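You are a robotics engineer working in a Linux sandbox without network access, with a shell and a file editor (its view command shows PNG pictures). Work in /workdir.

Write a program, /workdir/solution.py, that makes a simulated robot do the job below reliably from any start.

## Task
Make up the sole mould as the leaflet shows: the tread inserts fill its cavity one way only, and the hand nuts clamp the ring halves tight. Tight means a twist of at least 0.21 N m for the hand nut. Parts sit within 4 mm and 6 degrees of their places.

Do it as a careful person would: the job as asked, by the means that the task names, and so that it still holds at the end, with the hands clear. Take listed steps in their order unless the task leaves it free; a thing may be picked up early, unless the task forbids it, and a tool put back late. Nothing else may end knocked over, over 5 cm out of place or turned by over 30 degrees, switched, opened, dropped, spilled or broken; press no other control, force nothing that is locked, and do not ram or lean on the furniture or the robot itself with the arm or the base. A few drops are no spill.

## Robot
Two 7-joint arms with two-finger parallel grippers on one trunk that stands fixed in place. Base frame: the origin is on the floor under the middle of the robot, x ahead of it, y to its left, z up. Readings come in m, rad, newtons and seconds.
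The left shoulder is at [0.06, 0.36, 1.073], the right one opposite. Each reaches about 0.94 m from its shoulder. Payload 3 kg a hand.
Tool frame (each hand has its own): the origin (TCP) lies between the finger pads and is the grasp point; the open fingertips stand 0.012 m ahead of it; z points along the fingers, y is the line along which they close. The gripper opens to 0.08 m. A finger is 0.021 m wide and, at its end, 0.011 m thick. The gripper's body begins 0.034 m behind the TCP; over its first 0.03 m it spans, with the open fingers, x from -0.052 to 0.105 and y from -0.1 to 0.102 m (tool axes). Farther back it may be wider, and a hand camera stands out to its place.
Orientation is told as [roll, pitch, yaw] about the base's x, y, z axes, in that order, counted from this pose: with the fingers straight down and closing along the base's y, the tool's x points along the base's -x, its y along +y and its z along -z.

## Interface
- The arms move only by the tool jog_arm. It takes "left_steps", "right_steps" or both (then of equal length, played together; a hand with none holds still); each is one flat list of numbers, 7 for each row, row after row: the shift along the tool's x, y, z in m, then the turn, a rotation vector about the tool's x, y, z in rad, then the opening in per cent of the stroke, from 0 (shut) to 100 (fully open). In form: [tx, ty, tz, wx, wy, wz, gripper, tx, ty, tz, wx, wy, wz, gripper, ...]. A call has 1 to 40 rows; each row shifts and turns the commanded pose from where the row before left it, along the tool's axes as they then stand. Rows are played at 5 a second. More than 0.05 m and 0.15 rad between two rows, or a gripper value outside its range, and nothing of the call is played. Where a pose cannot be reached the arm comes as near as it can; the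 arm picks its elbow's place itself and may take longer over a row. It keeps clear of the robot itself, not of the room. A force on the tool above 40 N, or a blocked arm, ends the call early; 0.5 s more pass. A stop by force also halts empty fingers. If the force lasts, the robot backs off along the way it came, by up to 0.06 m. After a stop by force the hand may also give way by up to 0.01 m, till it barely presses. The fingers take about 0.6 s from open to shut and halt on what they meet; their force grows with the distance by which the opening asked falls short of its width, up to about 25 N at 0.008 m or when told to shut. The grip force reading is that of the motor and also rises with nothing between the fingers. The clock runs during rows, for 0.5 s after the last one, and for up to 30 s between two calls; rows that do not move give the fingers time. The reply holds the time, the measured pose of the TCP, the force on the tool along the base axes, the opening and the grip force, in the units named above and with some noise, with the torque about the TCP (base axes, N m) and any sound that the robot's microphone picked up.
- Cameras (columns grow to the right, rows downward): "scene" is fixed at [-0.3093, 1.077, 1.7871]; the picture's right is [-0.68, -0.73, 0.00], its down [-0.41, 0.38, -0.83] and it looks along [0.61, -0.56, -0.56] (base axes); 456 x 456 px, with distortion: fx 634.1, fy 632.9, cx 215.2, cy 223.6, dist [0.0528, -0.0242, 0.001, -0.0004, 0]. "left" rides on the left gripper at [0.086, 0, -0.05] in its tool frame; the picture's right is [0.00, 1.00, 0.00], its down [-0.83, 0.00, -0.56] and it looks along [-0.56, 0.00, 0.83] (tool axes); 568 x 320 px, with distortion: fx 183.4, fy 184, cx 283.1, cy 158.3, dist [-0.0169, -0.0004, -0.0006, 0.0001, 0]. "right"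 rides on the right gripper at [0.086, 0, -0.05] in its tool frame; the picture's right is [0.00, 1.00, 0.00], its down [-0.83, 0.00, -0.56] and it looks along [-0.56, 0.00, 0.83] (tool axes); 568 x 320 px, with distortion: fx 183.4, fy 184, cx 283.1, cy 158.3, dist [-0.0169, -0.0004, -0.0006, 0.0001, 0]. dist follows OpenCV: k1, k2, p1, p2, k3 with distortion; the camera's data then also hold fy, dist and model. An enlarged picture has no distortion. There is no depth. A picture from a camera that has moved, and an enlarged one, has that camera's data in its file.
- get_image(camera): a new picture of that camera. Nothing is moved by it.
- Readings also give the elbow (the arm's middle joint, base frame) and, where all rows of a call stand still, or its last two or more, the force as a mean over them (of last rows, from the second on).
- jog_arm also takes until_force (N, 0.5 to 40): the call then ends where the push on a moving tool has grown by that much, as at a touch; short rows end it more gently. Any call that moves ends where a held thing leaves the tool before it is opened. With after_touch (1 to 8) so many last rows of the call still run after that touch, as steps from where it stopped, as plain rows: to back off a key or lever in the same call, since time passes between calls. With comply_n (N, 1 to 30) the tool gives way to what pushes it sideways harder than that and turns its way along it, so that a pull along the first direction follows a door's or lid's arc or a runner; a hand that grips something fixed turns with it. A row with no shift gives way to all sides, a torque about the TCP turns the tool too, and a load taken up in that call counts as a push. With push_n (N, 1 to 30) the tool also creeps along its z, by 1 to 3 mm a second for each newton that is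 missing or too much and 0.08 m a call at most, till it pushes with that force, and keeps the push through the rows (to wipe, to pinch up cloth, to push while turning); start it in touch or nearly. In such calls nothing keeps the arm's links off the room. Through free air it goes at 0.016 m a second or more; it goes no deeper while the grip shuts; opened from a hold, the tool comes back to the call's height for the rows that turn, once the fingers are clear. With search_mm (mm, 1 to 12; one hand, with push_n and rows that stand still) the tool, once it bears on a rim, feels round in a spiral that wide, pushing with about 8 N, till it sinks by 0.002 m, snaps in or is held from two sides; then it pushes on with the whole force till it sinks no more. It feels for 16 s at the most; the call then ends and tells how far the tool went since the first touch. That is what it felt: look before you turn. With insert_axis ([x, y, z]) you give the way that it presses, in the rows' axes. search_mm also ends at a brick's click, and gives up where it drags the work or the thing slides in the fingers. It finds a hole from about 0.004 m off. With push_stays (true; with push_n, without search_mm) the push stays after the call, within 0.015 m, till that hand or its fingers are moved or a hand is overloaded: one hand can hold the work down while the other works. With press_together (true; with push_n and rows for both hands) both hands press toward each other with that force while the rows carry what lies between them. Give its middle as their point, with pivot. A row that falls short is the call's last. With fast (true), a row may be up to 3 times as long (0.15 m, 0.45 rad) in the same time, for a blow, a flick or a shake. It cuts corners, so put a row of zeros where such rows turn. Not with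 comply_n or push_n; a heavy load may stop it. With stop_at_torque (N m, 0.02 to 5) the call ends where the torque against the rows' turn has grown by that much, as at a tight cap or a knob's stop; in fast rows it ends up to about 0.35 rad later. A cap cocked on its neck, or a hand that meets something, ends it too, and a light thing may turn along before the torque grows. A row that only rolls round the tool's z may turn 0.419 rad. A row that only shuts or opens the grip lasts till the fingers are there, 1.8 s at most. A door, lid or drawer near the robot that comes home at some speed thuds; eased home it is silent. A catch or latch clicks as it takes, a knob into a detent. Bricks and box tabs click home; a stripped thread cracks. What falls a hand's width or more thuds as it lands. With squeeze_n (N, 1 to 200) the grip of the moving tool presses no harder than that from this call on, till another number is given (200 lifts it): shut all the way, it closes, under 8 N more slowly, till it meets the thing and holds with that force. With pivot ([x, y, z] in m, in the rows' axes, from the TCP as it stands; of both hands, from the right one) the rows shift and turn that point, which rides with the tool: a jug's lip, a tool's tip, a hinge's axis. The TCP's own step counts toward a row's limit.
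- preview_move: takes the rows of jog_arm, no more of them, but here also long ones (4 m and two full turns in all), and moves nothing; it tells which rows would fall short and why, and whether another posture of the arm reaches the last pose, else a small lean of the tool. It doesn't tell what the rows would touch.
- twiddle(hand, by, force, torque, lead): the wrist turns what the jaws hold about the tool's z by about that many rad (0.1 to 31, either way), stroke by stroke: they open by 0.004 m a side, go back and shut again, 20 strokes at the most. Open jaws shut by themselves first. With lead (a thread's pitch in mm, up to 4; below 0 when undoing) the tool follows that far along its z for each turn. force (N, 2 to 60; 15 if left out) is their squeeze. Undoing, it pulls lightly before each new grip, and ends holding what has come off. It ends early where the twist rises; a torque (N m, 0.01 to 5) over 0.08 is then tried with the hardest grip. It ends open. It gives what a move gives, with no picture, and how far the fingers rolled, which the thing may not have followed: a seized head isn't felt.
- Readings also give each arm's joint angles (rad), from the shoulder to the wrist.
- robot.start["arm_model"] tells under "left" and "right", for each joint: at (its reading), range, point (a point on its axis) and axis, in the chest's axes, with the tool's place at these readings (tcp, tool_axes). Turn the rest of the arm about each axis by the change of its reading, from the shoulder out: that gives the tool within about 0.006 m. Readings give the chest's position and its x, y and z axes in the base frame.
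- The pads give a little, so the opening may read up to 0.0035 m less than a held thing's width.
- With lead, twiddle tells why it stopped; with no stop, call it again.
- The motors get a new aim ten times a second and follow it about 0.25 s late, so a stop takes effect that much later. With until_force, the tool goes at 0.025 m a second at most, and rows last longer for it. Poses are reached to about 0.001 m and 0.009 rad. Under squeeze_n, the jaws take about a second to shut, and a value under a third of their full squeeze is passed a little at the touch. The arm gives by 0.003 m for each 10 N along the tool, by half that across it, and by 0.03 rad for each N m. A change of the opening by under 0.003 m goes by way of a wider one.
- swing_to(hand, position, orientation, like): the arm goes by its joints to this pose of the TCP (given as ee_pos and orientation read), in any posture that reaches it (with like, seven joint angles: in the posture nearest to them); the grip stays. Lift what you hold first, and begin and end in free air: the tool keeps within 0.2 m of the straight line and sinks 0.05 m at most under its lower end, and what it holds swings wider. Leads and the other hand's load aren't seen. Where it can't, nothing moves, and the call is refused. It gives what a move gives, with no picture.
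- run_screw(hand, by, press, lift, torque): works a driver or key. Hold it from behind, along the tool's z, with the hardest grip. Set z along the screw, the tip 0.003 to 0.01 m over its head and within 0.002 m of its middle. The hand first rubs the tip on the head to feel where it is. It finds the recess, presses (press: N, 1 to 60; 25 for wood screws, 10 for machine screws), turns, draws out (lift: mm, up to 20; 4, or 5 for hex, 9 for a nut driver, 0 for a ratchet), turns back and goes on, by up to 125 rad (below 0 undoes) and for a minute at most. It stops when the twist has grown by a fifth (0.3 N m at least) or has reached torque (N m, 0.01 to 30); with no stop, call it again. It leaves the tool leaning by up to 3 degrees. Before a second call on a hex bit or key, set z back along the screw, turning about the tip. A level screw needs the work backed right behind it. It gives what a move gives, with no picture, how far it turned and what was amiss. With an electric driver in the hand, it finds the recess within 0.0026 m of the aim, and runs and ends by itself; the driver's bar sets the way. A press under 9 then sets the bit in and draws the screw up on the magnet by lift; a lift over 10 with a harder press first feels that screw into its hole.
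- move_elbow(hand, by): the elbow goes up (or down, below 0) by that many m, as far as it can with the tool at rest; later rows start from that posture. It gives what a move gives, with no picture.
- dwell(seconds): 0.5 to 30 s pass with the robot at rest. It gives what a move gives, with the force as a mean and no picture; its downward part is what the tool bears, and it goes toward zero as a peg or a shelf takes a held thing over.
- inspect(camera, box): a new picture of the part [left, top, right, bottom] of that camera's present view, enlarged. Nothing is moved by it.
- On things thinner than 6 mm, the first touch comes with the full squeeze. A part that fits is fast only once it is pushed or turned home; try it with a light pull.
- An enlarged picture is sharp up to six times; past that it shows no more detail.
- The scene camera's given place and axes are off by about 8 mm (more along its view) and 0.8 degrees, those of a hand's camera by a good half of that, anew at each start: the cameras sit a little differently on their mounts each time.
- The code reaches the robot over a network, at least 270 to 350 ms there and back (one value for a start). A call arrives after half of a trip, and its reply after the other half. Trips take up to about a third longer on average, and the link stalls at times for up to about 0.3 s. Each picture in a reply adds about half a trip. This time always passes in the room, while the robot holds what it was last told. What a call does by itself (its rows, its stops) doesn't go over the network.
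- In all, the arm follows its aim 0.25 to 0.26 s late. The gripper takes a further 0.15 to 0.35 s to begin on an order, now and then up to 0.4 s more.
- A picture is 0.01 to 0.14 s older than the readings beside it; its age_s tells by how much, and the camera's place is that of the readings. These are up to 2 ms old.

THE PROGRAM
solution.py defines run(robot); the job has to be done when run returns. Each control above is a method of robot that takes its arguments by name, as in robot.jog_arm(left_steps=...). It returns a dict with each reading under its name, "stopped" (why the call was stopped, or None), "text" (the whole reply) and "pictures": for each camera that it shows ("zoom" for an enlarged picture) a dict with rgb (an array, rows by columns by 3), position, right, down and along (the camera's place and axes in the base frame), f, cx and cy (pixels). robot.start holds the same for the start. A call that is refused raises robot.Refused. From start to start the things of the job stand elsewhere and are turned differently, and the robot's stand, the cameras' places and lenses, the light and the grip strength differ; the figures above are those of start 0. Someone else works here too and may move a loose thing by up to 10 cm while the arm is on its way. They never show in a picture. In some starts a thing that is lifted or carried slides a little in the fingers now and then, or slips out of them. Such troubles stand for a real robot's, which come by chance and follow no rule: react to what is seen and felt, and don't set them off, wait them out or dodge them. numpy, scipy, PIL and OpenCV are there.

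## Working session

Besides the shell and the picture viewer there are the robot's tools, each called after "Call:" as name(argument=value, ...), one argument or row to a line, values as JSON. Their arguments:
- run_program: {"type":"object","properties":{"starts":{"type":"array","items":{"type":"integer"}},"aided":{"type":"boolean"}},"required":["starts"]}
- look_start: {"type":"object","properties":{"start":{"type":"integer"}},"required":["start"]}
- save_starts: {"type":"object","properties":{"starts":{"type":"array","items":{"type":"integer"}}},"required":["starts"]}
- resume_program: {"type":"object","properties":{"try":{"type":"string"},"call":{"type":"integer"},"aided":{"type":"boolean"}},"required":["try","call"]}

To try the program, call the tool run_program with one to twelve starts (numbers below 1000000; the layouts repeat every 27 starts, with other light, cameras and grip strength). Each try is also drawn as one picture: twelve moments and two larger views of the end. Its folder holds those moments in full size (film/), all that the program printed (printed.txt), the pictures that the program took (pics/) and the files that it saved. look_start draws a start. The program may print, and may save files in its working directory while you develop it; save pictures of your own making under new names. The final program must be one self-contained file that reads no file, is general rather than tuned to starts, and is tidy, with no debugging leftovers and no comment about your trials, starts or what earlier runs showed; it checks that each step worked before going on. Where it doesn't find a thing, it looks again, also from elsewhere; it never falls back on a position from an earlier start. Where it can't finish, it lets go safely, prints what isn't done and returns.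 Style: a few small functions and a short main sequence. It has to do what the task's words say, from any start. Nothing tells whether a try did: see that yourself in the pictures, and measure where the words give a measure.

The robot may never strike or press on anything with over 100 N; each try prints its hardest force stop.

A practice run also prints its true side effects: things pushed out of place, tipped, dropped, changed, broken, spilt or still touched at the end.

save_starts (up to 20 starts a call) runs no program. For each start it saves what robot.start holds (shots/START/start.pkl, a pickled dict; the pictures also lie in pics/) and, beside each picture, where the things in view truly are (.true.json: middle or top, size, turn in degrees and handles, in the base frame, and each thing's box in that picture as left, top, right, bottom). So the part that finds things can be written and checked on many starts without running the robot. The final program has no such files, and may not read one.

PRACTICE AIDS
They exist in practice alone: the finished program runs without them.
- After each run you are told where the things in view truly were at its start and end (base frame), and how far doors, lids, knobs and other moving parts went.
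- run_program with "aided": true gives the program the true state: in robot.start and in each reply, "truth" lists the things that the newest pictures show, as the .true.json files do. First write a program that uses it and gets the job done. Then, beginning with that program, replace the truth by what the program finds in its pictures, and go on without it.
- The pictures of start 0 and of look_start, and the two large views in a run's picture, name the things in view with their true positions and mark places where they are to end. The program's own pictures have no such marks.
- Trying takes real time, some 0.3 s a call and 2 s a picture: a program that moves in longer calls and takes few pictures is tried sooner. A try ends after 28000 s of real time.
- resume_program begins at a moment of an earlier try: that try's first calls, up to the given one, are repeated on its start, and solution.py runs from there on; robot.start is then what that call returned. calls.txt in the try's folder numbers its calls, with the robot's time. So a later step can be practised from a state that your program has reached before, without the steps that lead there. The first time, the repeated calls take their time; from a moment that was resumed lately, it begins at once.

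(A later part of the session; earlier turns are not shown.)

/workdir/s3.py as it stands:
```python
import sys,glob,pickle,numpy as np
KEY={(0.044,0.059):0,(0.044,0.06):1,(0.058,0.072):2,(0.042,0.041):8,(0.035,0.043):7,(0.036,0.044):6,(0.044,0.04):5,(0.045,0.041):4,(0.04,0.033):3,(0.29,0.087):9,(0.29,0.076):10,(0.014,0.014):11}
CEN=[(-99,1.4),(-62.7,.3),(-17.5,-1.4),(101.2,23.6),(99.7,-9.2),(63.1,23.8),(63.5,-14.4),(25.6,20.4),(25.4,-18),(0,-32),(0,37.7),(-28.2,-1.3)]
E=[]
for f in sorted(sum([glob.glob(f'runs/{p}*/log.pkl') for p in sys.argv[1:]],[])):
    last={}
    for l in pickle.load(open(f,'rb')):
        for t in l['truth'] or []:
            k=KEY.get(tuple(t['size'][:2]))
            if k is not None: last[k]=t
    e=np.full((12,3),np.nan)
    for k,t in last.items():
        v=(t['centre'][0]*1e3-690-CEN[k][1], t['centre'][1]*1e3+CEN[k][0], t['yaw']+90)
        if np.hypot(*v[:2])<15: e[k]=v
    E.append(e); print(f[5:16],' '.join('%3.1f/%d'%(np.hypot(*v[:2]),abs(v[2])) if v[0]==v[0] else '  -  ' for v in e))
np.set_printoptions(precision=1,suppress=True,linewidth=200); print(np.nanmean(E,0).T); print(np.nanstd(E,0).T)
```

Call:
run_program(
  starts=[3,7,9,10,12,15,31,4,30,32,34,35],
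  aided=true,
)

```text
start 3: the program ran to its end; ended at 3282 s after 1523 calls; force stops 0; side effects: none; picture: runs/039_start3/film.png
truly, at the start (base frame, m): heel tip insert middle [0.729, 0.318, 0.75], turned 93.0 degrees; heel insert middle [0.802, 0.223, 0.75], turned -82.0 degrees; waist insert middle [0.626, 0.451, 0.75], turned -69.0 degrees; size plug middle [0.642, -0.307, 0.767], turned -104.0 degrees; ball insert middle [0.805, 0.451, 0.75], turned 8.0 degrees; ball insert middle [0.629, 0.205, 0.75], turned -9.0 degrees; tread insert middle [0.734, 0.422, 0.75], turned -99.0 degrees; tread insert middle [0.81, 0.292, 0.75], turned 177.0 degrees; toe insert middle [0.61, 0.288, 0.75], turned -135.0 degrees; toe insert middle [0.7, 0.232, 0.75], turned -110.0 degrees; guide pillar middle [0.698, -0.249, 0.763], turned -90.0 degrees; guide pillar middle [0.698, -0.293, 0.763], turned -90.0 degrees; guide pillar middle [0.698, -0.337, 0.763], turned -90.0 degrees; guide pillar middle [0.698, -0.381, 0.763], turned -90.0 degrees; ring half middle [0.905, 0.126, 0.755], turned -91.0 degrees; ring half middle [0.878, -0.198, 0.755], turned -78.0 degrees
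truly, at the end (base frame, m): heel tip insert middle [0.69, 0.1, 0.77], turned -91.0 degrees; heel insert middle [0.689, 0.064, 0.77], turned -91.0 degrees; waist insert middle [0.69, 0.02, 0.77], turned -92.0 degrees; size plug middle [0.69, 0.031, 0.771], turned -91.0 degrees; ball insert middle [0.672, -0.024, 0.77], turned -89.0 degrees; ball insert middle [0.712, -0.026, 0.77], turned -90.0 degrees; tread insert middle [0.674, -0.062, 0.77], turned -90.0 degrees; tread insert middle [0.714, -0.062, 0.77], turned -89.0 degrees; toe insert middle [0.68, -0.1, 0.77], turned -90.0 degrees; toe insert middle [0.713, -0.102, 0.77], turned -90.0 degrees; guide pillar middle [0.75, 0.125, 0.773], turned -87.0 degrees; guide pillar middle [0.656, -0.171, 0.745], turned -90.0 degrees; guide pillar middle [0.75, -0.125, 0.773], turned -89.0 degrees; guide pillar middle [0.63, -0.125, 0.773], turned -88.0 degrees; ring half middle [0.657, 0.001, 0.785], turned -90.0 degrees; ring half middle [0.728, 0.001, 0.785], turned -90.0 degrees
heel tip insert: it did not go in
waist insert: it slipped out of the fingers
guide pillar: it slipped out of the fingers
guide pillar: it did not go in
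guide pillar: it slipped out of the fingers
guide pillar: the fingers did not close on it
guide pillar: the fingers did not close on it
guide pillar: the fingers did not close on it
guide pillar: the fingers did not close on it
guide pillar: the fingers did not close on it
guide pillar: the fingers did not close on it
guide pillar: the fingers did not close on it
guide pillar: the fingers did not close on it
guide pillar: the fingers did not close on it
guide pillar: the fingers did not close on it
guide pillar: the fingers did not close on it
SKIPPED the guide pillar did not go in

start 7: the program ran to its end; ended at 2460 s after 1206 calls; force stops 1, the hardest at 40 N; side effects: none; picture: runs/039_start7/film.png
truly, at the start (base frame, m): heel tip insert middle [0.725, 0.32, 0.75], turned 68.0 degrees; heel insert middle [0.89, 0.232, 0.75], turned -95.0 degrees; waist insert middle [0.634, 0.408, 0.75], turned -66.0 degrees; size plug middle [0.638, -0.314, 0.767], turned -88.0 degrees; ball insert middle [0.829, 0.427, 0.75], turned 10.0 degrees; ball insert middle [0.601, 0.187, 0.75], turned -14.0 degrees; tread insert middle [0.737, 0.446, 0.75], turned -71.0 degrees; tread insert middle [0.808, 0.274, 0.75], turned 158.0 degrees; toe insert middle [0.616, 0.313, 0.75], turned -107.0 degrees; toe insert middle [0.72, 0.234, 0.75], turned -95.0 degrees; guide pillar middle [0.698, -0.249, 0.763], turned -90.0 degrees; guide pillar middle [0.698, -0.293, 0.763], turned -90.0 degrees; guide pillar middle [0.698, -0.337, 0.763], turned -90.0 degrees; guide pillar middle [0.698, -0.381, 0.763], turned -90.0 degrees; ring half middle [0.838, 0.039, 0.755], turned -89.0 degrees; ring half middle [0.839, -0.314, 0.755], turned -91.0 degrees
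truly, at the end (base frame, m): heel tip insert middle [0.691, 0.1, 0.77], turned -90.0 degrees; heel insert middle [0.69, 0.062, 0.77], turned -89.0 degrees; waist insert middle [0.69, 0.017, 0.77], turned -90.0 degrees; size plug middle [0.689, 0.028, 0.771], turned -89.0 degrees; ball insert middle [0.673, -0.027, 0.77], turned -90.0 degrees; ball insert middle [0.712, -0.026, 0.77], turned -90.0 degrees; tread insert middle [0.675, -0.063, 0.77], turned -90.0 degrees; tread insert middle [0.714, -0.064, 0.77], turned -89.0 degrees; toe insert middle [0.681, -0.1, 0.77], turned -90.0 degrees; toe insert middle [0.714, -0.102, 0.77], turned -90.0 degrees; guide pillar middle [0.75, 0.125, 0.773], turned -89.0 degrees; guide pillar middle [0.63, 0.125, 0.773], turned -88.0 degrees; guide pillar middle [0.75, -0.125, 0.773], turned -89.0 degrees; guide pillar middle [0.63, -0.125, 0.773], turned -89.0 degrees; ring half middle [0.658, -0.001, 0.785], turned -90.0 degrees; ring half middle [0.729, 0.0, 0.785], turned -90.0 degrees
heel insert: it slipped out of the fingers

start 9: the program ran to its end; ended at 3104 s after 1337 calls; force stops 0; side effects: none; picture: runs/039_start9/film.png
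truly, at the start (base frame, m): heel tip insert middle [0.717, 0.308, 0.75], turned 69.0 degrees; heel insert middle [0.81, 0.261, 0.75], turned -97.0 degrees; waist insert middle [0.647, 0.442, 0.75], turned -84.0 degrees; size plug middle [0.654, -0.314, 0.767], turned -84.0 degrees; ball insert middle [0.854, 0.4, 0.75], turned -3.0 degrees; ball insert middle [0.609, 0.197, 0.75], turned -14.0 degrees; tread insert middle [0.729, 0.393, 0.75], turned -83.0 degrees; tread insert middle [0.806, 0.333, 0.75], turned 165.0 degrees; toe insert middle [0.746, 0.195, 0.75], turned -90.0 degrees; toe insert middle [0.806, 0.189, 0.75], turned -105.0 degrees; guide pillar middle [0.698, -0.249, 0.763], turned -90.0 degrees; guide pillar middle [0.698, -0.293, 0.763], turned -90.0 degrees; guide pillar middle [0.698, -0.337, 0.763], turned -90.0 degrees; guide pillar middle [0.698, -0.381, 0.763], turned -90.0 degrees; ring half middle [0.928, 0.115, 0.755], turned -91.0 degrees; ring half middle [0.882, -0.259, 0.755], turned -109.0 degrees
truly, at the end (base frame, m): heel tip insert middle [0.69, 0.1, 0.77], turned -91.0 degrees; heel insert middle [0.689, 0.064, 0.77], turned -91.0 degrees; waist insert middle [0.69, 0.02, 0.77], turned -91.0 degrees; size plug middle [0.689, 0.03, 0.771], turned -90.0 degrees; ball insert middle [0.671, -0.028, 0.77], turned -91.0 degrees; ball insert middle [0.712, -0.026, 0.77], turned -90.0 degrees; tread insert middle [0.676, -0.063, 0.77], turned -91.0 degrees; tread insert middle [0.714, -0.064, 0.77], turned -91.0 degrees; toe insert middle [0.681, -0.1, 0.77], turned -89.0 degrees; toe insert middle [0.714, -0.103, 0.77], turned -91.0 degrees; guide pillar middle [0.75, 0.125, 0.773], turned -85.0 degrees; guide pillar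 middle [0.63, 0.125, 0.773], turned -91.0 degrees; guide pillar middle [0.75, -0.125, 0.773], turned -91.0 degrees; guide pillar middle [0.63, -0.125, 0.773], turned -88.0 degrees; ring half middle [0.657, -0.001, 0.785], turned -90.0 degrees; ring half middle [0.729, 0.0, 0.785], turned -90.0 degrees
heel tip insert: it is no longer where it was seen
heel tip insert: it did not go in
heel insert: it slipped out of the fingers
far ball insert: the fingers came down on something
near ball insert: it slipped out of the fingers

start 10: the program ran to its end; ended at 2023 s after 1014 calls; force stops 2, the hardest at 40 N; side effects: none; picture: runs/039_start10/film.png
truly, at the start (base frame, m): heel tip insert middle [0.724, 0.327, 0.75], turned 76.0 degrees; heel insert middle [0.796, 0.245, 0.75], turned -70.0 degrees; waist insert middle [0.644, 0.442, 0.75], turned -75.0 degrees; size plug middle [0.649, -0.302, 0.767], turned -78.0 degrees; ball insert middle [0.906, 0.275, 0.75], turned -2.0 degrees; ball insert middle [0.611, 0.254, 0.75], turned -20.0 degrees; tread insert middle [0.728, 0.416, 0.75], turned -95.0 degrees; tread insert middle [0.864, 0.338, 0.75], turned -165.0 degrees; toe insert middle [0.624, 0.329, 0.75], turned -150.0 degrees; toe insert middle [0.704, 0.234, 0.75], turned -108.0 degrees; guide pillar middle [0.698, -0.249, 0.763], turned -90.0 degrees; guide pillar middle [0.698, -0.293, 0.763], turned -90.0 degrees; guide pillar middle [0.698, -0.337, 0.763], turned -90.0 degrees; guide pillar middle [0.698, -0.381, 0.763], turned -90.0 degrees; ring half middle [0.881, 0.04, 0.755], turned -82.0 degrees; ring half middle [0.767, -0.332, 0.755], turned -90.0 degrees
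truly, at the end (base frame, m): heel tip insert middle [0.69, 0.1, 0.77], turned -90.0 degrees; heel insert middle [0.69, 0.063, 0.77], turned -90.0 degrees; waist insert middle [0.689, 0.018, 0.77], turned -89.0 degrees; size plug middle [0.688, 0.029, 0.771], turned -89.0 degrees; ball insert middle [0.671, -0.026, 0.77], turned -89.0 degrees; ball insert middle [0.711, -0.027, 0.77], turned -90.0 degrees; tread insert middle [0.675, -0.064, 0.77], turned -89.0 degrees; tread insert middle [0.714, -0.063, 0.77], turned -90.0 degrees; toe insert middle [0.681, -0.101, 0.77], turned -88.0 degrees; toe insert middle [0.715, -0.102, 0.77], turned -90.0 degrees; guide pillar middle [0.75, 0.125, 0.773], turned -90.0 degrees; guide pillar middle [0.63, 0.125, 0.773], turned -90.0 degrees; guide pillar middle [0.75, -0.125, 0.773], turned -92.0 degrees; guide pillar middle [0.63, -0.125, 0.773], turned -90.0 degrees; ring half middle [0.657, 0.001, 0.785], turned -90.0 degrees; ring half middle [0.728, -0.001, 0.785], turned -90.0 degrees
near toe insert: it slipped out of the fingers
red ring half: it slipped out of the fingers
hand nut: stopped in row 2 (right hand): the force on the tool passed its limit at 40 N (the readings are from after the stop); the commanded pose is now the measured one
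Stopped: stopped in row 2 (right hand): the force on the tool passed its limit at 40 N (the readings are from after the stop); the commanded pose is now the measured one. Not done: hand nut, hand nut

start 12: the program ran to its end; ended at 2672 s after 1196 calls; force stops 0; side effects: none; picture: runs/039_start12/film.png
truly, at the start (base frame, m): heel tip insert middle [0.726, 0.261, 0.75], turned 86.0 degrees; heel insert middle [0.859, 0.25, 0.75], turned -88.0 degrees; waist insert middle [0.633, 0.448, 0.75], turned -63.0 degrees; size plug middle [0.655, -0.315, 0.767], turned -98.0 degrees; ball insert middle [0.908, 0.372, 0.75], turned -9.0 degrees; ball insert middle [0.611, 0.197, 0.75], turned -10.0 degrees; tread insert middle [0.723, 0.43, 0.75], turned -90.0 degrees; tread insert middle [0.821, 0.343, 0.75], turned 166.0 degrees; toe insert middle [0.706, 0.348, 0.75], turned -150.0 degrees; toe insert middle [0.738, 0.189, 0.75], turned -84.0 degrees; guide pillar middle [0.698, -0.249, 0.763], turned -90.0 degrees; guide pillar middle [0.698, -0.293, 0.763], turned -90.0 degrees; guide pillar middle [0.698, -0.337, 0.763], turned -90.0 degrees; guide pillar middle [0.698, -0.381, 0.763], turned -90.0 degrees; ring half middle [0.881, 0.045, 0.755], turned -70.0 degrees; ring half middle [0.858, -0.288, 0.755], turned -82.0 degrees
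truly, at the end (base frame, m): heel tip insert middle [0.691, 0.1, 0.77], turned -90.0 degrees; heel insert middle [0.689, 0.064, 0.77], turned -90.0 degrees; waist insert middle [0.69, 0.017, 0.77], turned -89.0 degrees; size plug middle [0.688, 0.028, 0.771], turned -89.0 degrees; ball insert middle [0.673, -0.026, 0.77], turned -89.0 degrees; ball insert middle [0.711, -0.026, 0.77], turned -89.0 degrees; tread insert middle [0.676, -0.064, 0.77], turned -90.0 degrees; tread insert middle [0.714, -0.062, 0.77], turned -90.0 degrees; toe insert middle [0.682, -0.1, 0.77], turned -90.0 degrees; toe insert middle [0.715, -0.102, 0.77], turned -90.0 degrees; guide pillar middle [0.75, 0.125, 0.773], turned -89.0 degrees; guide pillar middle [0.63, 0.125, 0.773], turned -92.0 degrees; guide pillar middle [0.749, -0.125, 0.773], turned -94.0 degrees; guide pillar middle [0.63, -0.125, 0.773], turned -82.0 degrees; ring half middle [0.657, 0.001, 0.785], turned -90.0 degrees; ring half middle [0.727, 0.0, 0.785], turned -90.0 degrees
far tread insert: it is no longer where it was seen
far tread insert: it slipped out of the fingers
near ball insert: it slipped out of the fingers

start 15: the program ran to its end; ended at 1411 s after 512 calls; force stops 5, the hardest at 40 N; side effects: none; picture: runs/039_start15/film.png
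truly, at the start (base frame, m): heel tip insert middle [0.722, 0.302, 0.75], turned 74.0 degrees; heel insert middle [0.805, 0.253, 0.75], turned -90.0 degrees; waist insert middle [0.633, 0.426, 0.75], turned -54.0 degrees; size plug middle [0.645, -0.315, 0.767], turned -90.0 degrees; ball insert middle [0.847, 0.443, 0.75], turned -18.0 degrees; ball insert middle [0.626, 0.227, 0.75], turned 13.0 degrees; tread insert middle [0.726, 0.429, 0.75], turned -102.0 degrees; tread insert middle [0.813, 0.332, 0.75], turned 175.0 degrees; toe insert middle [0.605, 0.334, 0.75], turned -128.0 degrees; toe insert middle [0.721, 0.227, 0.75], turned -103.0 degrees; guide pillar middle [0.698, -0.249, 0.763], turned -90.0 degrees; guide pillar middle [0.698, -0.293, 0.763], turned -90.0 degrees; guide pillar middle [0.698, -0.337, 0.763], turned -90.0 degrees; guide pillar middle [0.698, -0.381, 0.763], turned -90.0 degrees; ring half middle [0.914, 0.151, 0.755], turned -96.0 degrees; ring half middle [0.902, -0.289, 0.755], turned -93.0 degrees
truly, at the end (base frame, m): heel tip insert middle [0.69, 0.1, 0.77], turned -90.0 degrees; heel insert middle [0.689, 0.064, 0.77], turned -90.0 degrees; waist insert middle [0.655, 0.224, 0.761], turned -21.0 degrees; size plug middle [0.645, -0.315, 0.767], turned -90.0 degrees; ball insert middle [0.847, 0.443, 0.75], turned -18.0 degrees; ball insert middle [0.625, 0.228, 0.75], turned 12.0 degrees; tread insert middle [0.726, 0.429, 0.75], turned -102.0 degrees; tread insert middle [0.813, 0.332, 0.75], turned 175.0 degrees; toe insert middle [0.605, 0.334, 0.75], turned -128.0 degrees; toe insert middle [0.721, 0.227, 0.75], turned -103.0 degrees; guide pillar middle [0.698, -0.249, 0.763], turned -90.0 degrees; guide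 pillar middle [0.698, -0.293, 0.763], turned -90.0 degrees; guide pillar middle [0.698, -0.337, 0.763], turned -90.0 degrees; guide pillar middle [0.698, -0.381, 0.763], turned -90.0 degrees; ring half middle [0.914, 0.151, 0.755], turned -96.0 degrees; ring half middle [0.902, -0.289, 0.755], turned -93.0 degrees
waist insert: it slipped out of the fingers
waist insert: stopped in row 1 (left hand): the force on the tool passed its limit at 40 N (the readings are from after the stop); the commanded pose is now the measured one
waist insert: the fingers came down on something
waist insert: the fingers came down on something
waist insert: stopped in row 1 (left hand): the force on the tool passed its limit at 40 N (the readings are from after the stop); the commanded pose is now the measured one
waist insert: stopped in row 1 (left hand): the force on the tool passed its limit at 40 N (the readings are from after the stop); the commanded pose is now the measured one
waist insert: stopped in row 1 (left hand): the force on the tool passed its limit at 40 N (the readings are from after the stop); the commanded pose is now the measured one
waist insert: the fingers came down on something
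waist insert: stopped in row 1 (left hand): the force on the tool passed its limit at 40 N (the readings are from after the stop); the commanded pose is now the measured one
waist insert: the fingers came down on something
Stopped: 102.5 is not a number from 0 to 100. Not done: waist insert, far toe insert, near toe insert, far tread insert, near tread insert, far ball insert, near ball insert, size plug, guide pillar, guide pillar, guide pillar, guide pillar, blue ring half, red ring half, hand nut, hand nut

start 31: the program ran to its end; ended at 3012 s after 1320 calls; force stops 0; side effects: none; picture: runs/039_start31/film.png
truly, at the start (base frame, m): heel tip insert middle [0.717, 0.328, 0.75], turned 90.0 degrees; heel insert middle [0.833, 0.239, 0.75], turned -75.0 degrees; waist insert middle [0.658, 0.418, 0.75], turned -65.0 degrees; size plug middle [0.662, -0.328, 0.767], turned -88.0 degrees; ball insert middle [0.877, 0.384, 0.75], turned 23.0 degrees; ball insert middle [0.609, 0.195, 0.75], turned -39.0 degrees; tread insert middle [0.745, 0.391, 0.75], turned -90.0 degrees; tread insert middle [0.798, 0.322, 0.75], turned 155.0 degrees; toe insert middle [0.64, 0.305, 0.75], turned -132.0 degrees; toe insert middle [0.758, 0.254, 0.75], turned -98.0 degrees; guide pillar middle [0.698, -0.249, 0.763], turned -90.0 degrees; guide pillar middle [0.698, -0.293, 0.763], turned -90.0 degrees; guide pillar middle [0.698, -0.337, 0.763], turned -90.0 degrees; guide pillar middle [0.698, -0.381, 0.763], turned -90.0 degrees; ring half middle [0.891, 0.035, 0.755], turned -98.0 degrees; ring half middle [0.871, -0.294, 0.755], turned -101.0 degrees
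truly, at the end (base frame, m): heel tip insert middle [0.69, 0.1, 0.77], turned -91.0 degrees; heel insert middle [0.689, 0.064, 0.77], turned -91.0 degrees; waist insert middle [0.689, 0.018, 0.77], turned -90.0 degrees; size plug middle [0.688, 0.028, 0.771], turned -89.0 degrees; ball insert middle [0.671, -0.026, 0.77], turned -91.0 degrees; ball insert middle [0.711, -0.027, 0.77], turned -90.0 degrees; tread insert middle [0.674, -0.063, 0.77], turned -90.0 degrees; tread insert middle [0.714, -0.063, 0.77], turned -89.0 degrees; toe insert middle [0.681, -0.1, 0.77], turned -90.0 degrees; toe insert middle [0.715, -0.102, 0.77], turned -90.0 degrees; guide pillar middle [0.75, 0.125, 0.773], turned -79.0 degrees; guide pillar middle [0.63, 0.125, 0.773], turned -92.0 degrees; guide pillar middle [0.75, -0.125, 0.773], turned -101.0 degrees; guide pillar middle [0.63, -0.125, 0.773], turned -94.0 degrees; ring half middle [0.657, 0.0, 0.785], turned -90.0 degrees; ring half middle [0.729, -0.001, 0.785], turned -90.0 degrees
near toe insert: it slipped out of the fingers
near ball insert: it slipped out of the fingers

start 4: the program ran to its end; ended at 2549 s after 1096 calls; force stops 0; side effects: none; picture: runs/039_start4/film.png
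truly, at the start (base frame, m): heel tip insert middle [0.717, 0.328, 0.75], turned 90.0 degrees; heel insert middle [0.833, 0.239, 0.75], turned -75.0 degrees; waist insert middle [0.658, 0.418, 0.75], turned -65.0 degrees; size plug middle [0.662, -0.328, 0.767], turned -88.0 degrees; ball insert middle [0.877, 0.384, 0.75], turned 23.0 degrees; ball insert middle [0.609, 0.195, 0.75], turned -39.0 degrees; tread insert middle [0.745, 0.391, 0.75], turned -90.0 degrees; tread insert middle [0.798, 0.322, 0.75], turned 155.0 degrees; toe insert middle [0.64, 0.305, 0.75], turned -132.0 degrees; toe insert middle [0.758, 0.254, 0.75], turned -98.0 degrees; guide pillar middle [0.698, -0.249, 0.763], turned -90.0 degrees; guide pillar middle [0.698, -0.293, 0.763], turned -90.0 degrees; guide pillar middle [0.698, -0.337, 0.763], turned -90.0 degrees; guide pillar middle [0.698, -0.381, 0.763], turned -90.0 degrees; ring half middle [0.891, 0.035, 0.755], turned -98.0 degrees; ring half middle [0.871, -0.294, 0.755], turned -101.0 degrees
truly, at the end (base frame, m): heel tip insert middle [0.69, 0.1, 0.77], turned -91.0 degrees; heel insert middle [0.689, 0.063, 0.77], turned -91.0 degrees; waist insert middle [0.69, 0.018, 0.77], turned -90.0 degrees; size plug middle [0.689, 0.029, 0.771], turned -90.0 degrees; ball insert middle [0.672, -0.025, 0.77], turned -89.0 degrees; ball insert middle [0.711, -0.025, 0.77], turned -90.0 degrees; tread insert middle [0.674, -0.061, 0.77], turned -89.0 degrees; tread insert middle [0.714, -0.064, 0.77], turned -89.0 degrees; toe insert middle [0.681, -0.1, 0.77], turned -90.0 degrees; toe insert middle [0.715, -0.102, 0.77], turned -90.0 degrees; guide pillar middle [0.75, 0.125, 0.773], turned -93.0 degrees; guide pillar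 middle [0.63, 0.125, 0.773], turned -79.0 degrees; guide pillar middle [0.75, -0.125, 0.773], turned -90.0 degrees; guide pillar middle [0.63, -0.125, 0.773], turned -91.0 degrees; ring half middle [0.658, 0.0, 0.785], turned -90.0 degrees; ring half middle [0.729, -0.001, 0.785], turned -90.0 degrees
blue ring half: it is no longer where it was seen

start 30: the program ran to its end; ended at 2384 s after 1141 calls; force stops 0; side effects: none; picture: runs/039_start30/film.png
truly, at the start (base frame, m): heel tip insert middle [0.729, 0.318, 0.75], turned 93.0 degrees; heel insert middle [0.802, 0.223, 0.75], turned -82.0 degrees; waist insert middle [0.626, 0.451, 0.75], turned -69.0 degrees; size plug middle [0.642, -0.307, 0.767], turned -104.0 degrees; ball insert middle [0.805, 0.451, 0.75], turned 8.0 degrees; ball insert middle [0.629, 0.205, 0.75], turned -9.0 degrees; tread insert middle [0.734, 0.422, 0.75], turned -99.0 degrees; tread insert middle [0.81, 0.292, 0.75], turned 177.0 degrees; toe insert middle [0.61, 0.288, 0.75], turned -135.0 degrees; toe insert middle [0.7, 0.232, 0.75], turned -110.0 degrees; guide pillar middle [0.698, -0.249, 0.763], turned -90.0 degrees; guide pillar middle [0.698, -0.293, 0.763], turned -90.0 degrees; guide pillar middle [0.698, -0.337, 0.763], turned -90.0 degrees; guide pillar middle [0.698, -0.381, 0.763], turned -90.0 degrees; ring half middle [0.905, 0.126, 0.755], turned -91.0 degrees; ring half middle [0.878, -0.198, 0.755], turned -78.0 degrees
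truly, at the end (base frame, m): heel tip insert middle [0.691, 0.099, 0.77], turned -91.0 degrees; heel insert middle [0.689, 0.062, 0.77], turned -91.0 degrees; waist insert middle [0.689, 0.017, 0.77], turned -90.0 degrees; size plug middle [0.688, 0.028, 0.771], turned -91.0 degrees; ball insert middle [0.673, -0.027, 0.77], turned -88.0 degrees; ball insert middle [0.712, -0.026, 0.77], turned -90.0 degrees; tread insert middle [0.676, -0.064, 0.77], turned -89.0 degrees; tread insert middle [0.714, -0.064, 0.77], turned -90.0 degrees; toe insert middle [0.681, -0.1, 0.77], turned -89.0 degrees; toe insert middle [0.715, -0.102, 0.77], turned -90.0 degrees; guide pillar middle [0.75, 0.125, 0.773], turned -92.0 degrees; guide pillar middle [0.63, 0.125, 0.773], turned -88.0 degrees; guide pillar middle [0.75, -0.125, 0.773], turned -85.0 degrees; guide pillar middle [0.63, -0.125, 0.773], turned -90.0 degrees; ring half middle [0.658, 0.0, 0.785], turned -90.0 degrees; ring half middle [0.728, 0.001, 0.785], turned -90.0 degrees
far toe insert: it is no longer where it was seen
far ball insert: it slipped out of the fingers
hand nut: it slipped out of the fingers

start 32: the program ran to its end; ended at 2455 s after 1105 calls; force stops 0; side effects: none; picture: runs/039_start32/film.png
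truly, at the start (base frame, m): heel tip insert middle [0.726, 0.351, 0.75], turned 71.0 degrees; heel insert middle [0.811, 0.111, 0.75], turned -88.0 degrees; waist insert middle [0.634, 0.44, 0.75], turned -70.0 degrees; size plug middle [0.648, -0.309, 0.767], turned -73.0 degrees; ball insert middle [0.857, 0.394, 0.75], turned -4.0 degrees; ball insert middle [0.616, 0.201, 0.75], turned -11.0 degrees; tread insert middle [0.733, 0.436, 0.75], turned -96.0 degrees; tread insert middle [0.751, 0.272, 0.75], turned 169.0 degrees; toe insert middle [0.641, 0.303, 0.75], turned -99.0 degrees; toe insert middle [0.822, 0.217, 0.75], turned -75.0 degrees; guide pillar middle [0.698, -0.249, 0.763], turned -90.0 degrees; guide pillar middle [0.698, -0.293, 0.763], turned -90.0 degrees; guide pillar middle [0.698, -0.337, 0.763], turned -90.0 degrees; guide pillar middle [0.698, -0.381, 0.763], turned -90.0 degrees; ring half middle [0.911, 0.074, 0.755], turned -92.0 degrees; ring half middle [0.911, -0.267, 0.755], turned -81.0 degrees
truly, at the end (base frame, m): heel tip insert middle [0.689, 0.098, 0.77], turned -90.0 degrees; heel insert middle [0.689, 0.062, 0.77], turned -90.0 degrees; waist insert middle [0.689, 0.018, 0.77], turned -89.0 degrees; size plug middle [0.688, 0.028, 0.771], turned -90.0 degrees; ball insert middle [0.671, -0.026, 0.77], turned -89.0 degrees; ball insert middle [0.711, -0.025, 0.77], turned -89.0 degrees; tread insert middle [0.675, -0.064, 0.77], turned -90.0 degrees; tread insert middle [0.714, -0.064, 0.77], turned -91.0 degrees; toe insert middle [0.681, -0.1, 0.77], turned -89.0 degrees; toe insert middle [0.714, -0.103, 0.77], turned -91.0 degrees; guide pillar middle [0.75, 0.125, 0.773], turned -89.0 degrees; guide pillar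 middle [0.63, 0.125, 0.773], turned -91.0 degrees; guide pillar middle [0.75, -0.125, 0.773], turned -90.0 degrees; guide pillar middle [0.63, -0.125, 0.773], turned -90.0 degrees; ring half middle [0.657, -0.001, 0.785], turned -90.0 degrees; ring half middle [0.729, -0.001, 0.785], turned -90.0 degrees
waist insert: it is no longer where it was seen

start 34: the program ran to its end; ended at 2424 s after 1088 calls; force stops 0; side effects: none; picture: runs/039_start34/film.png
truly, at the start (base frame, m): heel tip insert middle [0.725, 0.32, 0.75], turned 68.0 degrees; heel insert middle [0.89, 0.232, 0.75], turned -95.0 degrees; waist insert middle [0.634, 0.408, 0.75], turned -66.0 degrees; size plug middle [0.638, -0.314, 0.767], turned -88.0 degrees; ball insert middle [0.829, 0.427, 0.75], turned 10.0 degrees; ball insert middle [0.601, 0.187, 0.75], turned -14.0 degrees; tread insert middle [0.737, 0.446, 0.75], turned -71.0 degrees; tread insert middle [0.808, 0.274, 0.75], turned 158.0 degrees; toe insert middle [0.616, 0.313, 0.75], turned -107.0 degrees; toe insert middle [0.72, 0.234, 0.75], turned -95.0 degrees; guide pillar middle [0.698, -0.249, 0.763], turned -90.0 degrees; guide pillar middle [0.698, -0.293, 0.763], turned -90.0 degrees; guide pillar middle [0.698, -0.337, 0.763], turned -90.0 degrees; guide pillar middle [0.698, -0.381, 0.763], turned -90.0 degrees; ring half middle [0.838, 0.039, 0.755], turned -89.0 degrees; ring half middle [0.839, -0.314, 0.755], turned -91.0 degrees
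truly, at the end (base frame, m): heel tip insert middle [0.69, 0.1, 0.77], turned -90.0 degrees; heel insert middle [0.69, 0.063, 0.77], turned -90.0 degrees; waist insert middle [0.69, 0.017, 0.77], turned -90.0 degrees; size plug middle [0.689, 0.027, 0.771], turned -90.0 degrees; ball insert middle [0.671, -0.027, 0.77], turned -89.0 degrees; ball insert middle [0.712, -0.026, 0.77], turned -90.0 degrees; tread insert middle [0.675, -0.063, 0.77], turned -89.0 degrees; tread insert middle [0.714, -0.063, 0.77], turned -90.0 degrees; toe insert middle [0.681, -0.1, 0.77], turned -89.0 degrees; toe insert middle [0.715, -0.102, 0.77], turned -90.0 degrees; guide pillar middle [0.751, 0.125, 0.773], turned -91.0 degrees; guide pillar middle [0.63, 0.125, 0.773], turned -88.0 degrees; guide pillar middle [0.75, -0.125, 0.773], turned -93.0 degrees; guide pillar middle [0.63, -0.125, 0.773], turned -88.0 degrees; ring half middle [0.658, 0.001, 0.785], turned -90.0 degrees; ring half middle [0.729, 0.0, 0.785], turned -90.0 degrees
near toe insert: the fingers came down on something

start 35: the program ran to its end; ended at 2214 s after 1073 calls; force stops 0; side effects: none; picture: runs/039_start35/film.png
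truly, at the start (base frame, m): heel tip insert middle [0.72, 0.315, 0.75], turned 72.0 degrees; heel insert middle [0.865, 0.249, 0.75], turned -42.0 degrees; waist insert middle [0.629, 0.412, 0.75], turned -76.0 degrees; size plug middle [0.645, -0.315, 0.767], turned -90.0 degrees; ball insert middle [0.863, 0.408, 0.75], turned -21.0 degrees; ball insert middle [0.635, 0.231, 0.75], turned -39.0 degrees; tread insert middle [0.729, 0.425, 0.75], turned -124.0 degrees; tread insert middle [0.82, 0.339, 0.75], turned 160.0 degrees; toe insert middle [0.622, 0.311, 0.75], turned -137.0 degrees; toe insert middle [0.765, 0.235, 0.75], turned -93.0 degrees; guide pillar middle [0.698, -0.249, 0.763], turned -90.0 degrees; guide pillar middle [0.698, -0.293, 0.763], turned -90.0 degrees; guide pillar middle [0.698, -0.337, 0.763], turned -90.0 degrees; guide pillar middle [0.698, -0.381, 0.763], turned -90.0 degrees; ring half middle [0.892, 0.04, 0.755], turned -83.0 degrees; ring half middle [0.855, -0.318, 0.755], turned -99.0 degrees
truly, at the end (base frame, m): heel tip insert middle [0.691, 0.099, 0.77], turned -91.0 degrees; heel insert middle [0.689, 0.063, 0.77], turned -90.0 degrees; waist insert middle [0.691, 0.018, 0.77], turned -90.0 degrees; size plug middle [0.69, 0.029, 0.771], turned -90.0 degrees; ball insert middle [0.671, -0.026, 0.77], turned -89.0 degrees; ball insert middle [0.712, -0.025, 0.77], turned -90.0 degrees; tread insert middle [0.675, -0.062, 0.77], turned -90.0 degrees; tread insert middle [0.714, -0.063, 0.77], turned -90.0 degrees; toe insert middle [0.681, -0.1, 0.77], turned -89.0 degrees; toe insert middle [0.715, -0.102, 0.77], turned -90.0 degrees; guide pillar middle [0.75, 0.125, 0.773], turned -90.0 degrees; guide pillar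 middle [0.63, 0.125, 0.773], turned -90.0 degrees; guide pillar middle [0.75, -0.125, 0.773], turned -91.0 degrees; guide pillar middle [0.63, -0.125, 0.773], turned -90.0 degrees; ring half middle [0.657, 0.0, 0.785], turned -90.0 degrees; ring half middle [0.729, 0.0, 0.785], turned -90.0 degrees
```

```bash
cd /workdir; python3 s3.py 039
```

```text
039_start10 1.7/0 0.4/0 0.6/1 1.6/0 1.3/2 0.2/0 0.8/1 1.5/0 1.2/1 1.4/0 1.0/0 1.1/1
039_start12 1.1/0 1.8/0 1.5/1 1.6/0 1.2/0 1.1/0 0.6/0 0.7/1 1.2/1 1.4/0 0.7/0 0.7/1
039_start15 1.7/0 1.8/0   -     -     -     -     -     -     -     -     -     -  
039_start3/ 1.7/1 1.8/1 2.9/2 1.0/0 0.9/0 1.1/1 2.2/0 1.6/0 1.4/1 1.4/0 1.0/0 3.1/1
039_start30 0.4/1 1.5/1 0.6/0 1.6/0 0.4/1 0.9/0 0.6/1 1.6/0 1.9/2 0.0/0 1.0/0 0.7/1
039_start31 1.7/1 1.8/1 0.6/0 1.6/0 0.4/0 0.2/1 1.7/0 1.5/0 1.2/1 1.0/0 1.6/0 0.7/1
039_start32 2.6/0 1.5/0 0.6/1 1.8/1 0.4/1 0.9/1 0.8/0 0.8/1 1.2/1 1.4/0 1.6/0 0.7/0
039_start34 1.7/0 0.4/0 1.5/0 1.6/0 0.4/1 0.2/0 0.8/1 1.6/0 1.9/1 1.0/0 1.3/0 1.2/0
039_start35 0.4/1 1.3/0 2.5/0 1.6/0 0.4/1 0.2/0 1.6/0 1.7/0 1.2/1 1.0/0 1.3/0 1.5/0
039_start4/ 1.7/1 1.3/1 1.5/0 1.6/0 0.4/0 0.9/1 3.0/1 0.8/0 0.4/1 0.0/0 1.6/0 0.9/0
039_start7/ 1.1/0 0.8/1 1.5/0 0.9/0 0.4/0 0.9/1 0.8/0 1.6/0 1.9/0 1.0/0 1.3/0 0.4/1
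039_start9/ 1.7/1 1.8/1 2.9/1 1.8/1 0.4/1 0.9/1 0.6/1 1.6/0 2.8/1 1.4/0 1.3/0 1.8/0
[[-1.2 -1.1  1.1  0.9  0.2  0.2 -0.6  1.1 -0.3 -0.6  0.8  0. ]
 [ 0.7  0.5  0.5 -1.  -0.4 -0.2  0.5 -0.3 -0.8  0.1 -0.2  0.4]
 [-0.5 -0.3  0.  -0.2  0.6  0.2  0.3  0.2  0.6  0.   0.   0.2]]
[[0.6 0.4 0.6 0.7 0.4 0.  0.7 0.5 0.9 0.5 0.7 0.7]
 [0.6 0.8 1.  0.4 0.3 0.7 1.  0.7 1.  0.8 0.7 1.1]
 [0.5 0.6 0.9 0.4 0.6 0.7 0.6 0.4 0.9 0.  0.  0.7]]
```

```bash
cd /workdir; f(){ sed -E 's/ +/ /g; s/insert//g; s/stopped in row (.) \((left|right) hand\): the force on the tool passed its limit at 40 N \(the readings are from after the stop\); the commanded pose is now the measured one/FORCE row \1/' runs/$1/trace.txt; }; echo == 10; f 039_start10 | tail -32 | cut -c1-170; echo == 7; f 039_start7 | grep -B6 -A4 -i "passed its limit\|FORCE" | cut -c1-170; echo == 15; f 039_start15 | awk '$1>170' | grep -v "locate\|examine\|seen_down\|sits" | head -24 | cut -c1-170
```

```text
== 10
 874 1473 put:blue ring half DONE
 881 1486 examine_plate:red ring half 0.96
 881 1486 find:red ring half (789.1 -347.0 740.0 | 0.0 0.0 -89.9) [([0.767, -0.332, 0.755], -90.0, 0)]
 884 1491 locate red ring half (0.4 -0.6 0.0 | 0.0 0.0 0.0) q 0.57
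 887 1501 grasp:red ring half grip (0.0 2.9 23.7 | 0.0 0.0 -90.0) short 2.2 w 51.8 askew 0.00
 890 1506 !! stopped in row 7 (right hand): the held thing left the tool; the commanded pose is now the measured one
 890 1506 lower:red ring half TROUBLE it slipped out of the fingers (774.3 -215.4 846.5 | 0.0 -0.1 180.4) w 0.2
 898 1516 seen_down:red ring half None [([0.762, -0.306, 0.77], -92.0, 6)]
 898 1516 sits:red ring half False [([0.762, -0.306, 0.77], -92.0, 6)]
 904 1524 look_near:red ring half None [([0.762, -0.306, 0.77], -92.0, 6)]
 910 1561 look_near:red ring half (783.8 -321.1 754.0 | -0.0 6.3 -91.8) [([0.762, -0.306, 0.77], -92.0, 6)]
 910 1561 find:red ring half (783.8 -321.1 754.0 | -0.0 6.3 -91.8) [([0.762, -0.306, 0.77], -92.0, 6)]
 913 1594 locate red ring half (0.1 -2.1 0.0 | 0.0 0.0 -0.2) q 0.61
 916 1603 grasp:red ring half grip (-0.0 0.9 23.2 | 0.0 0.0 -90.0) short 1.7 w 51.8 askew 0.00
 921 1611 locate red ring half (0.3 1.2 -1.2 | -0.8 -0.6 0.0) q 0.63
 930 1626 feel {} [-0.2 0.9 11.8] F [ 1.5 1.7 -4.6] [0.2 0. 0.5]
 931 1629 press {'comply_n': 1} [0.2 2.3 0.1] F [-2.1 -1.8 10.8] [ 0.3 -0.1 0.4]
 939 1638 seen_down:red ring half (0.5 0.7 0.0 | 0.0 0.0 -0.2) [([0.728, -0.001, 0.785], -90.0, 0)]
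 939 1638 sits:red ring half True [([0.728, -0.001, 0.785], -90.0, 0)]
 939 1638 put:red ring half DONE
 951 1657 locate hand nut (1.1 3.2 0.0 | 0.0 0.0 0.0) q 0.73
 951 1657 find:hand nut (644.8 -264.7 756.0 | 0.0 0.0 -90.0) []
 954 1662 coloured 1.00
 957 1672 grasp:hand nut grip (-0.4 0.0 22.8 | 0.0 0.0 180.0) short 1.8 w 29.0 askew 0.00
 966 1688 feel {} [0.8 0.5 0.1] F [ 4.8 0.6 -1.2] [-0.1 0. -0. ]
1007 2011 !! fingers rolled: 1.117
1007 2011 !! stopped: the twist at the wrist rose to the torque asked for
1007 2011 twist True(746.9 47.3 797.6 | 0.2 -0.3 29.1)
1009 2013 !! FORCE row 2
1009 2013 bring:hand nut TROUBLE FORCE row 2 (746.4 48.9 799.6 | 0.5 -0.1 29.5) w 79.8
1011 2015 !! FORCE row 2
1011 2015 put:hand nut TROUBLE FORCE row 2 (746.8 48.5 802.4 | 0.8 -0.1 30.0) w 79.8
== 7
1036 1776 find:hand nut (648.4 -358.0 756.0 | 0.0 0.0 -90.0) []
1039 1782 coloured 0.82
1042 1792 grasp:hand nut grip (0.9 0.0 17.6 | 0.0 0.0 180.0) short -3.4 w 28.9 askew 0.00
1059 1815 feel {} [ 0.6 -0.6 7.3] F [-0.7 -0.2 -1. ] [ 0.1 -0.3 -0.1]
1064 1822 feel {} [2.2 2.4 8. ] F [ 0.6 -0.2 0.3] [ 0. 0.2 -0.1]
1077 1839 feel {} [-1.1 1.2 1.2] F [ 0. -0.1 0.2] [-0.3 0.1 -0.1]
1108 2059 !! stopped: the force on the tool passed its limit at 40 N (the readings are from after the stop); the commanded pose is now the measured one
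1108 2059 !! fingers rolled: 1.1
1108 2059 twist False(741.5 59.9 804.5 | 3.7 0.4 3.1)
1116 2079 reach_nut 0.8016(747.0 45.9 804.6 | 0.2 -0.1 90.1)
1119 2095 !! fingers rolled: 0.017
== 15
 179 335 feel {} [-0.3 -0.2 5. ] F [ 0. 0.1 -0.3] [ 0.2 0.3 -0.2]
 180 339 press {'comply_n': 1} [ 0.2 -0.5 4.9] F [-0.9 0.8 14.7] [-0.3 0.1 -0.1]
 181 346 !! the left tool went since the first touch: [-0.0009, -0.0015, -0.0006]
 181 346 !! stopped in row 12 (left hand): it sank and bears again, or is held from two sides; the commanded pose is now the measured one
 181 346 press {'search_mm': 3} [ 0.1 -1.7 5.1] F [-0.7 0.2 1.2] [-0.1 -0.3 -0.6]
 183 350 !! stopped in row 10 (left hand): the held thing left the tool; the commanded pose is now the measured one
 183 350 lower:waist  TROUBLE it slipped out of the fingers (666.2 195.2 844.7 | -0.3 -0.5 17.6) w 0.2
 197 376 changed_since [(4926, 655.0, 207.0), (1987, 656.0, 231.0), (1476, 639.0, 418.0)]
 203 385 look_near:waist  (662.3 220.8 742.7 | 3.1 29.6 -21.1) [([0.655, 0.224, 0.761], -21.0, 31)]
 203 385 find:waist  (662.3 220.8 742.7 | 3.1 29.6 -21.1) [([0.655, 0.224, 0.761], -21.0, 31)]
 207 427 !! FORCE row 1
 207 427 grasp:waist  TROUBLE FORCE row 1 (686.6 208.3 789.7 | 29.1 -2.5 67.3) w 25.6
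 221 454 changed_since [(4876, 655.0, 206.0), (2051, 656.0, 230.0), (1465, 638.0, 416.0), (110, 543.0, 157.0)]
 227 463 look_near:waist  None [([0.655, 0.224, 0.761], -21.0, 31)]
 233 501 look_near:waist  (662.6 221.7 742.9 | 4.1 29.9 -20.6) [([0.655, 0.224, 0.761], -21.0, 31)]
 233 501 find:waist  (662.6 221.7 742.9 | 4.1 29.9 -20.6) [([0.655, 0.224, 0.761], -21.0, 31)]
 239 545 grasp:waist  TROUBLE the fingers came down on something (685.9 208.4 787.9 | 27.3 -2.9 67.6) w 25.1
 253 572 changed_since [(4963, 655.0, 205.0), (1984, 657.0, 231.0), (1422, 639.0, 418.0), (103, 516.0, 473.0)]
 259 581 look_near:waist  (662.3 221.4 743.6 | 3.1 29.4 -21.1) [([0.655, 0.224, 0.761], -21.0, 31)]
 259 581 find:waist  (662.3 221.4 743.6 | 3.1 29.4 -21.1) [([0.655, 0.224, 0.761], -21.0, 31)]
 262 616 free_spot [700. 320. 740.]
 268 630 grasp:waist  TROUBLE the fingers came down on something (684.3 209.5 788.3 | 27.6 -2.2 67.3) w 25.0
 282 658 changed_since [(4948, 654.0, 207.0), (2004, 656.0, 231.0), (1432, 639.0, 417.0), (77, 539.0, 153.0)]
 288 667 look_near:waist  None [([0.655, 0.224, 0.761], -21.0, 31)]
```

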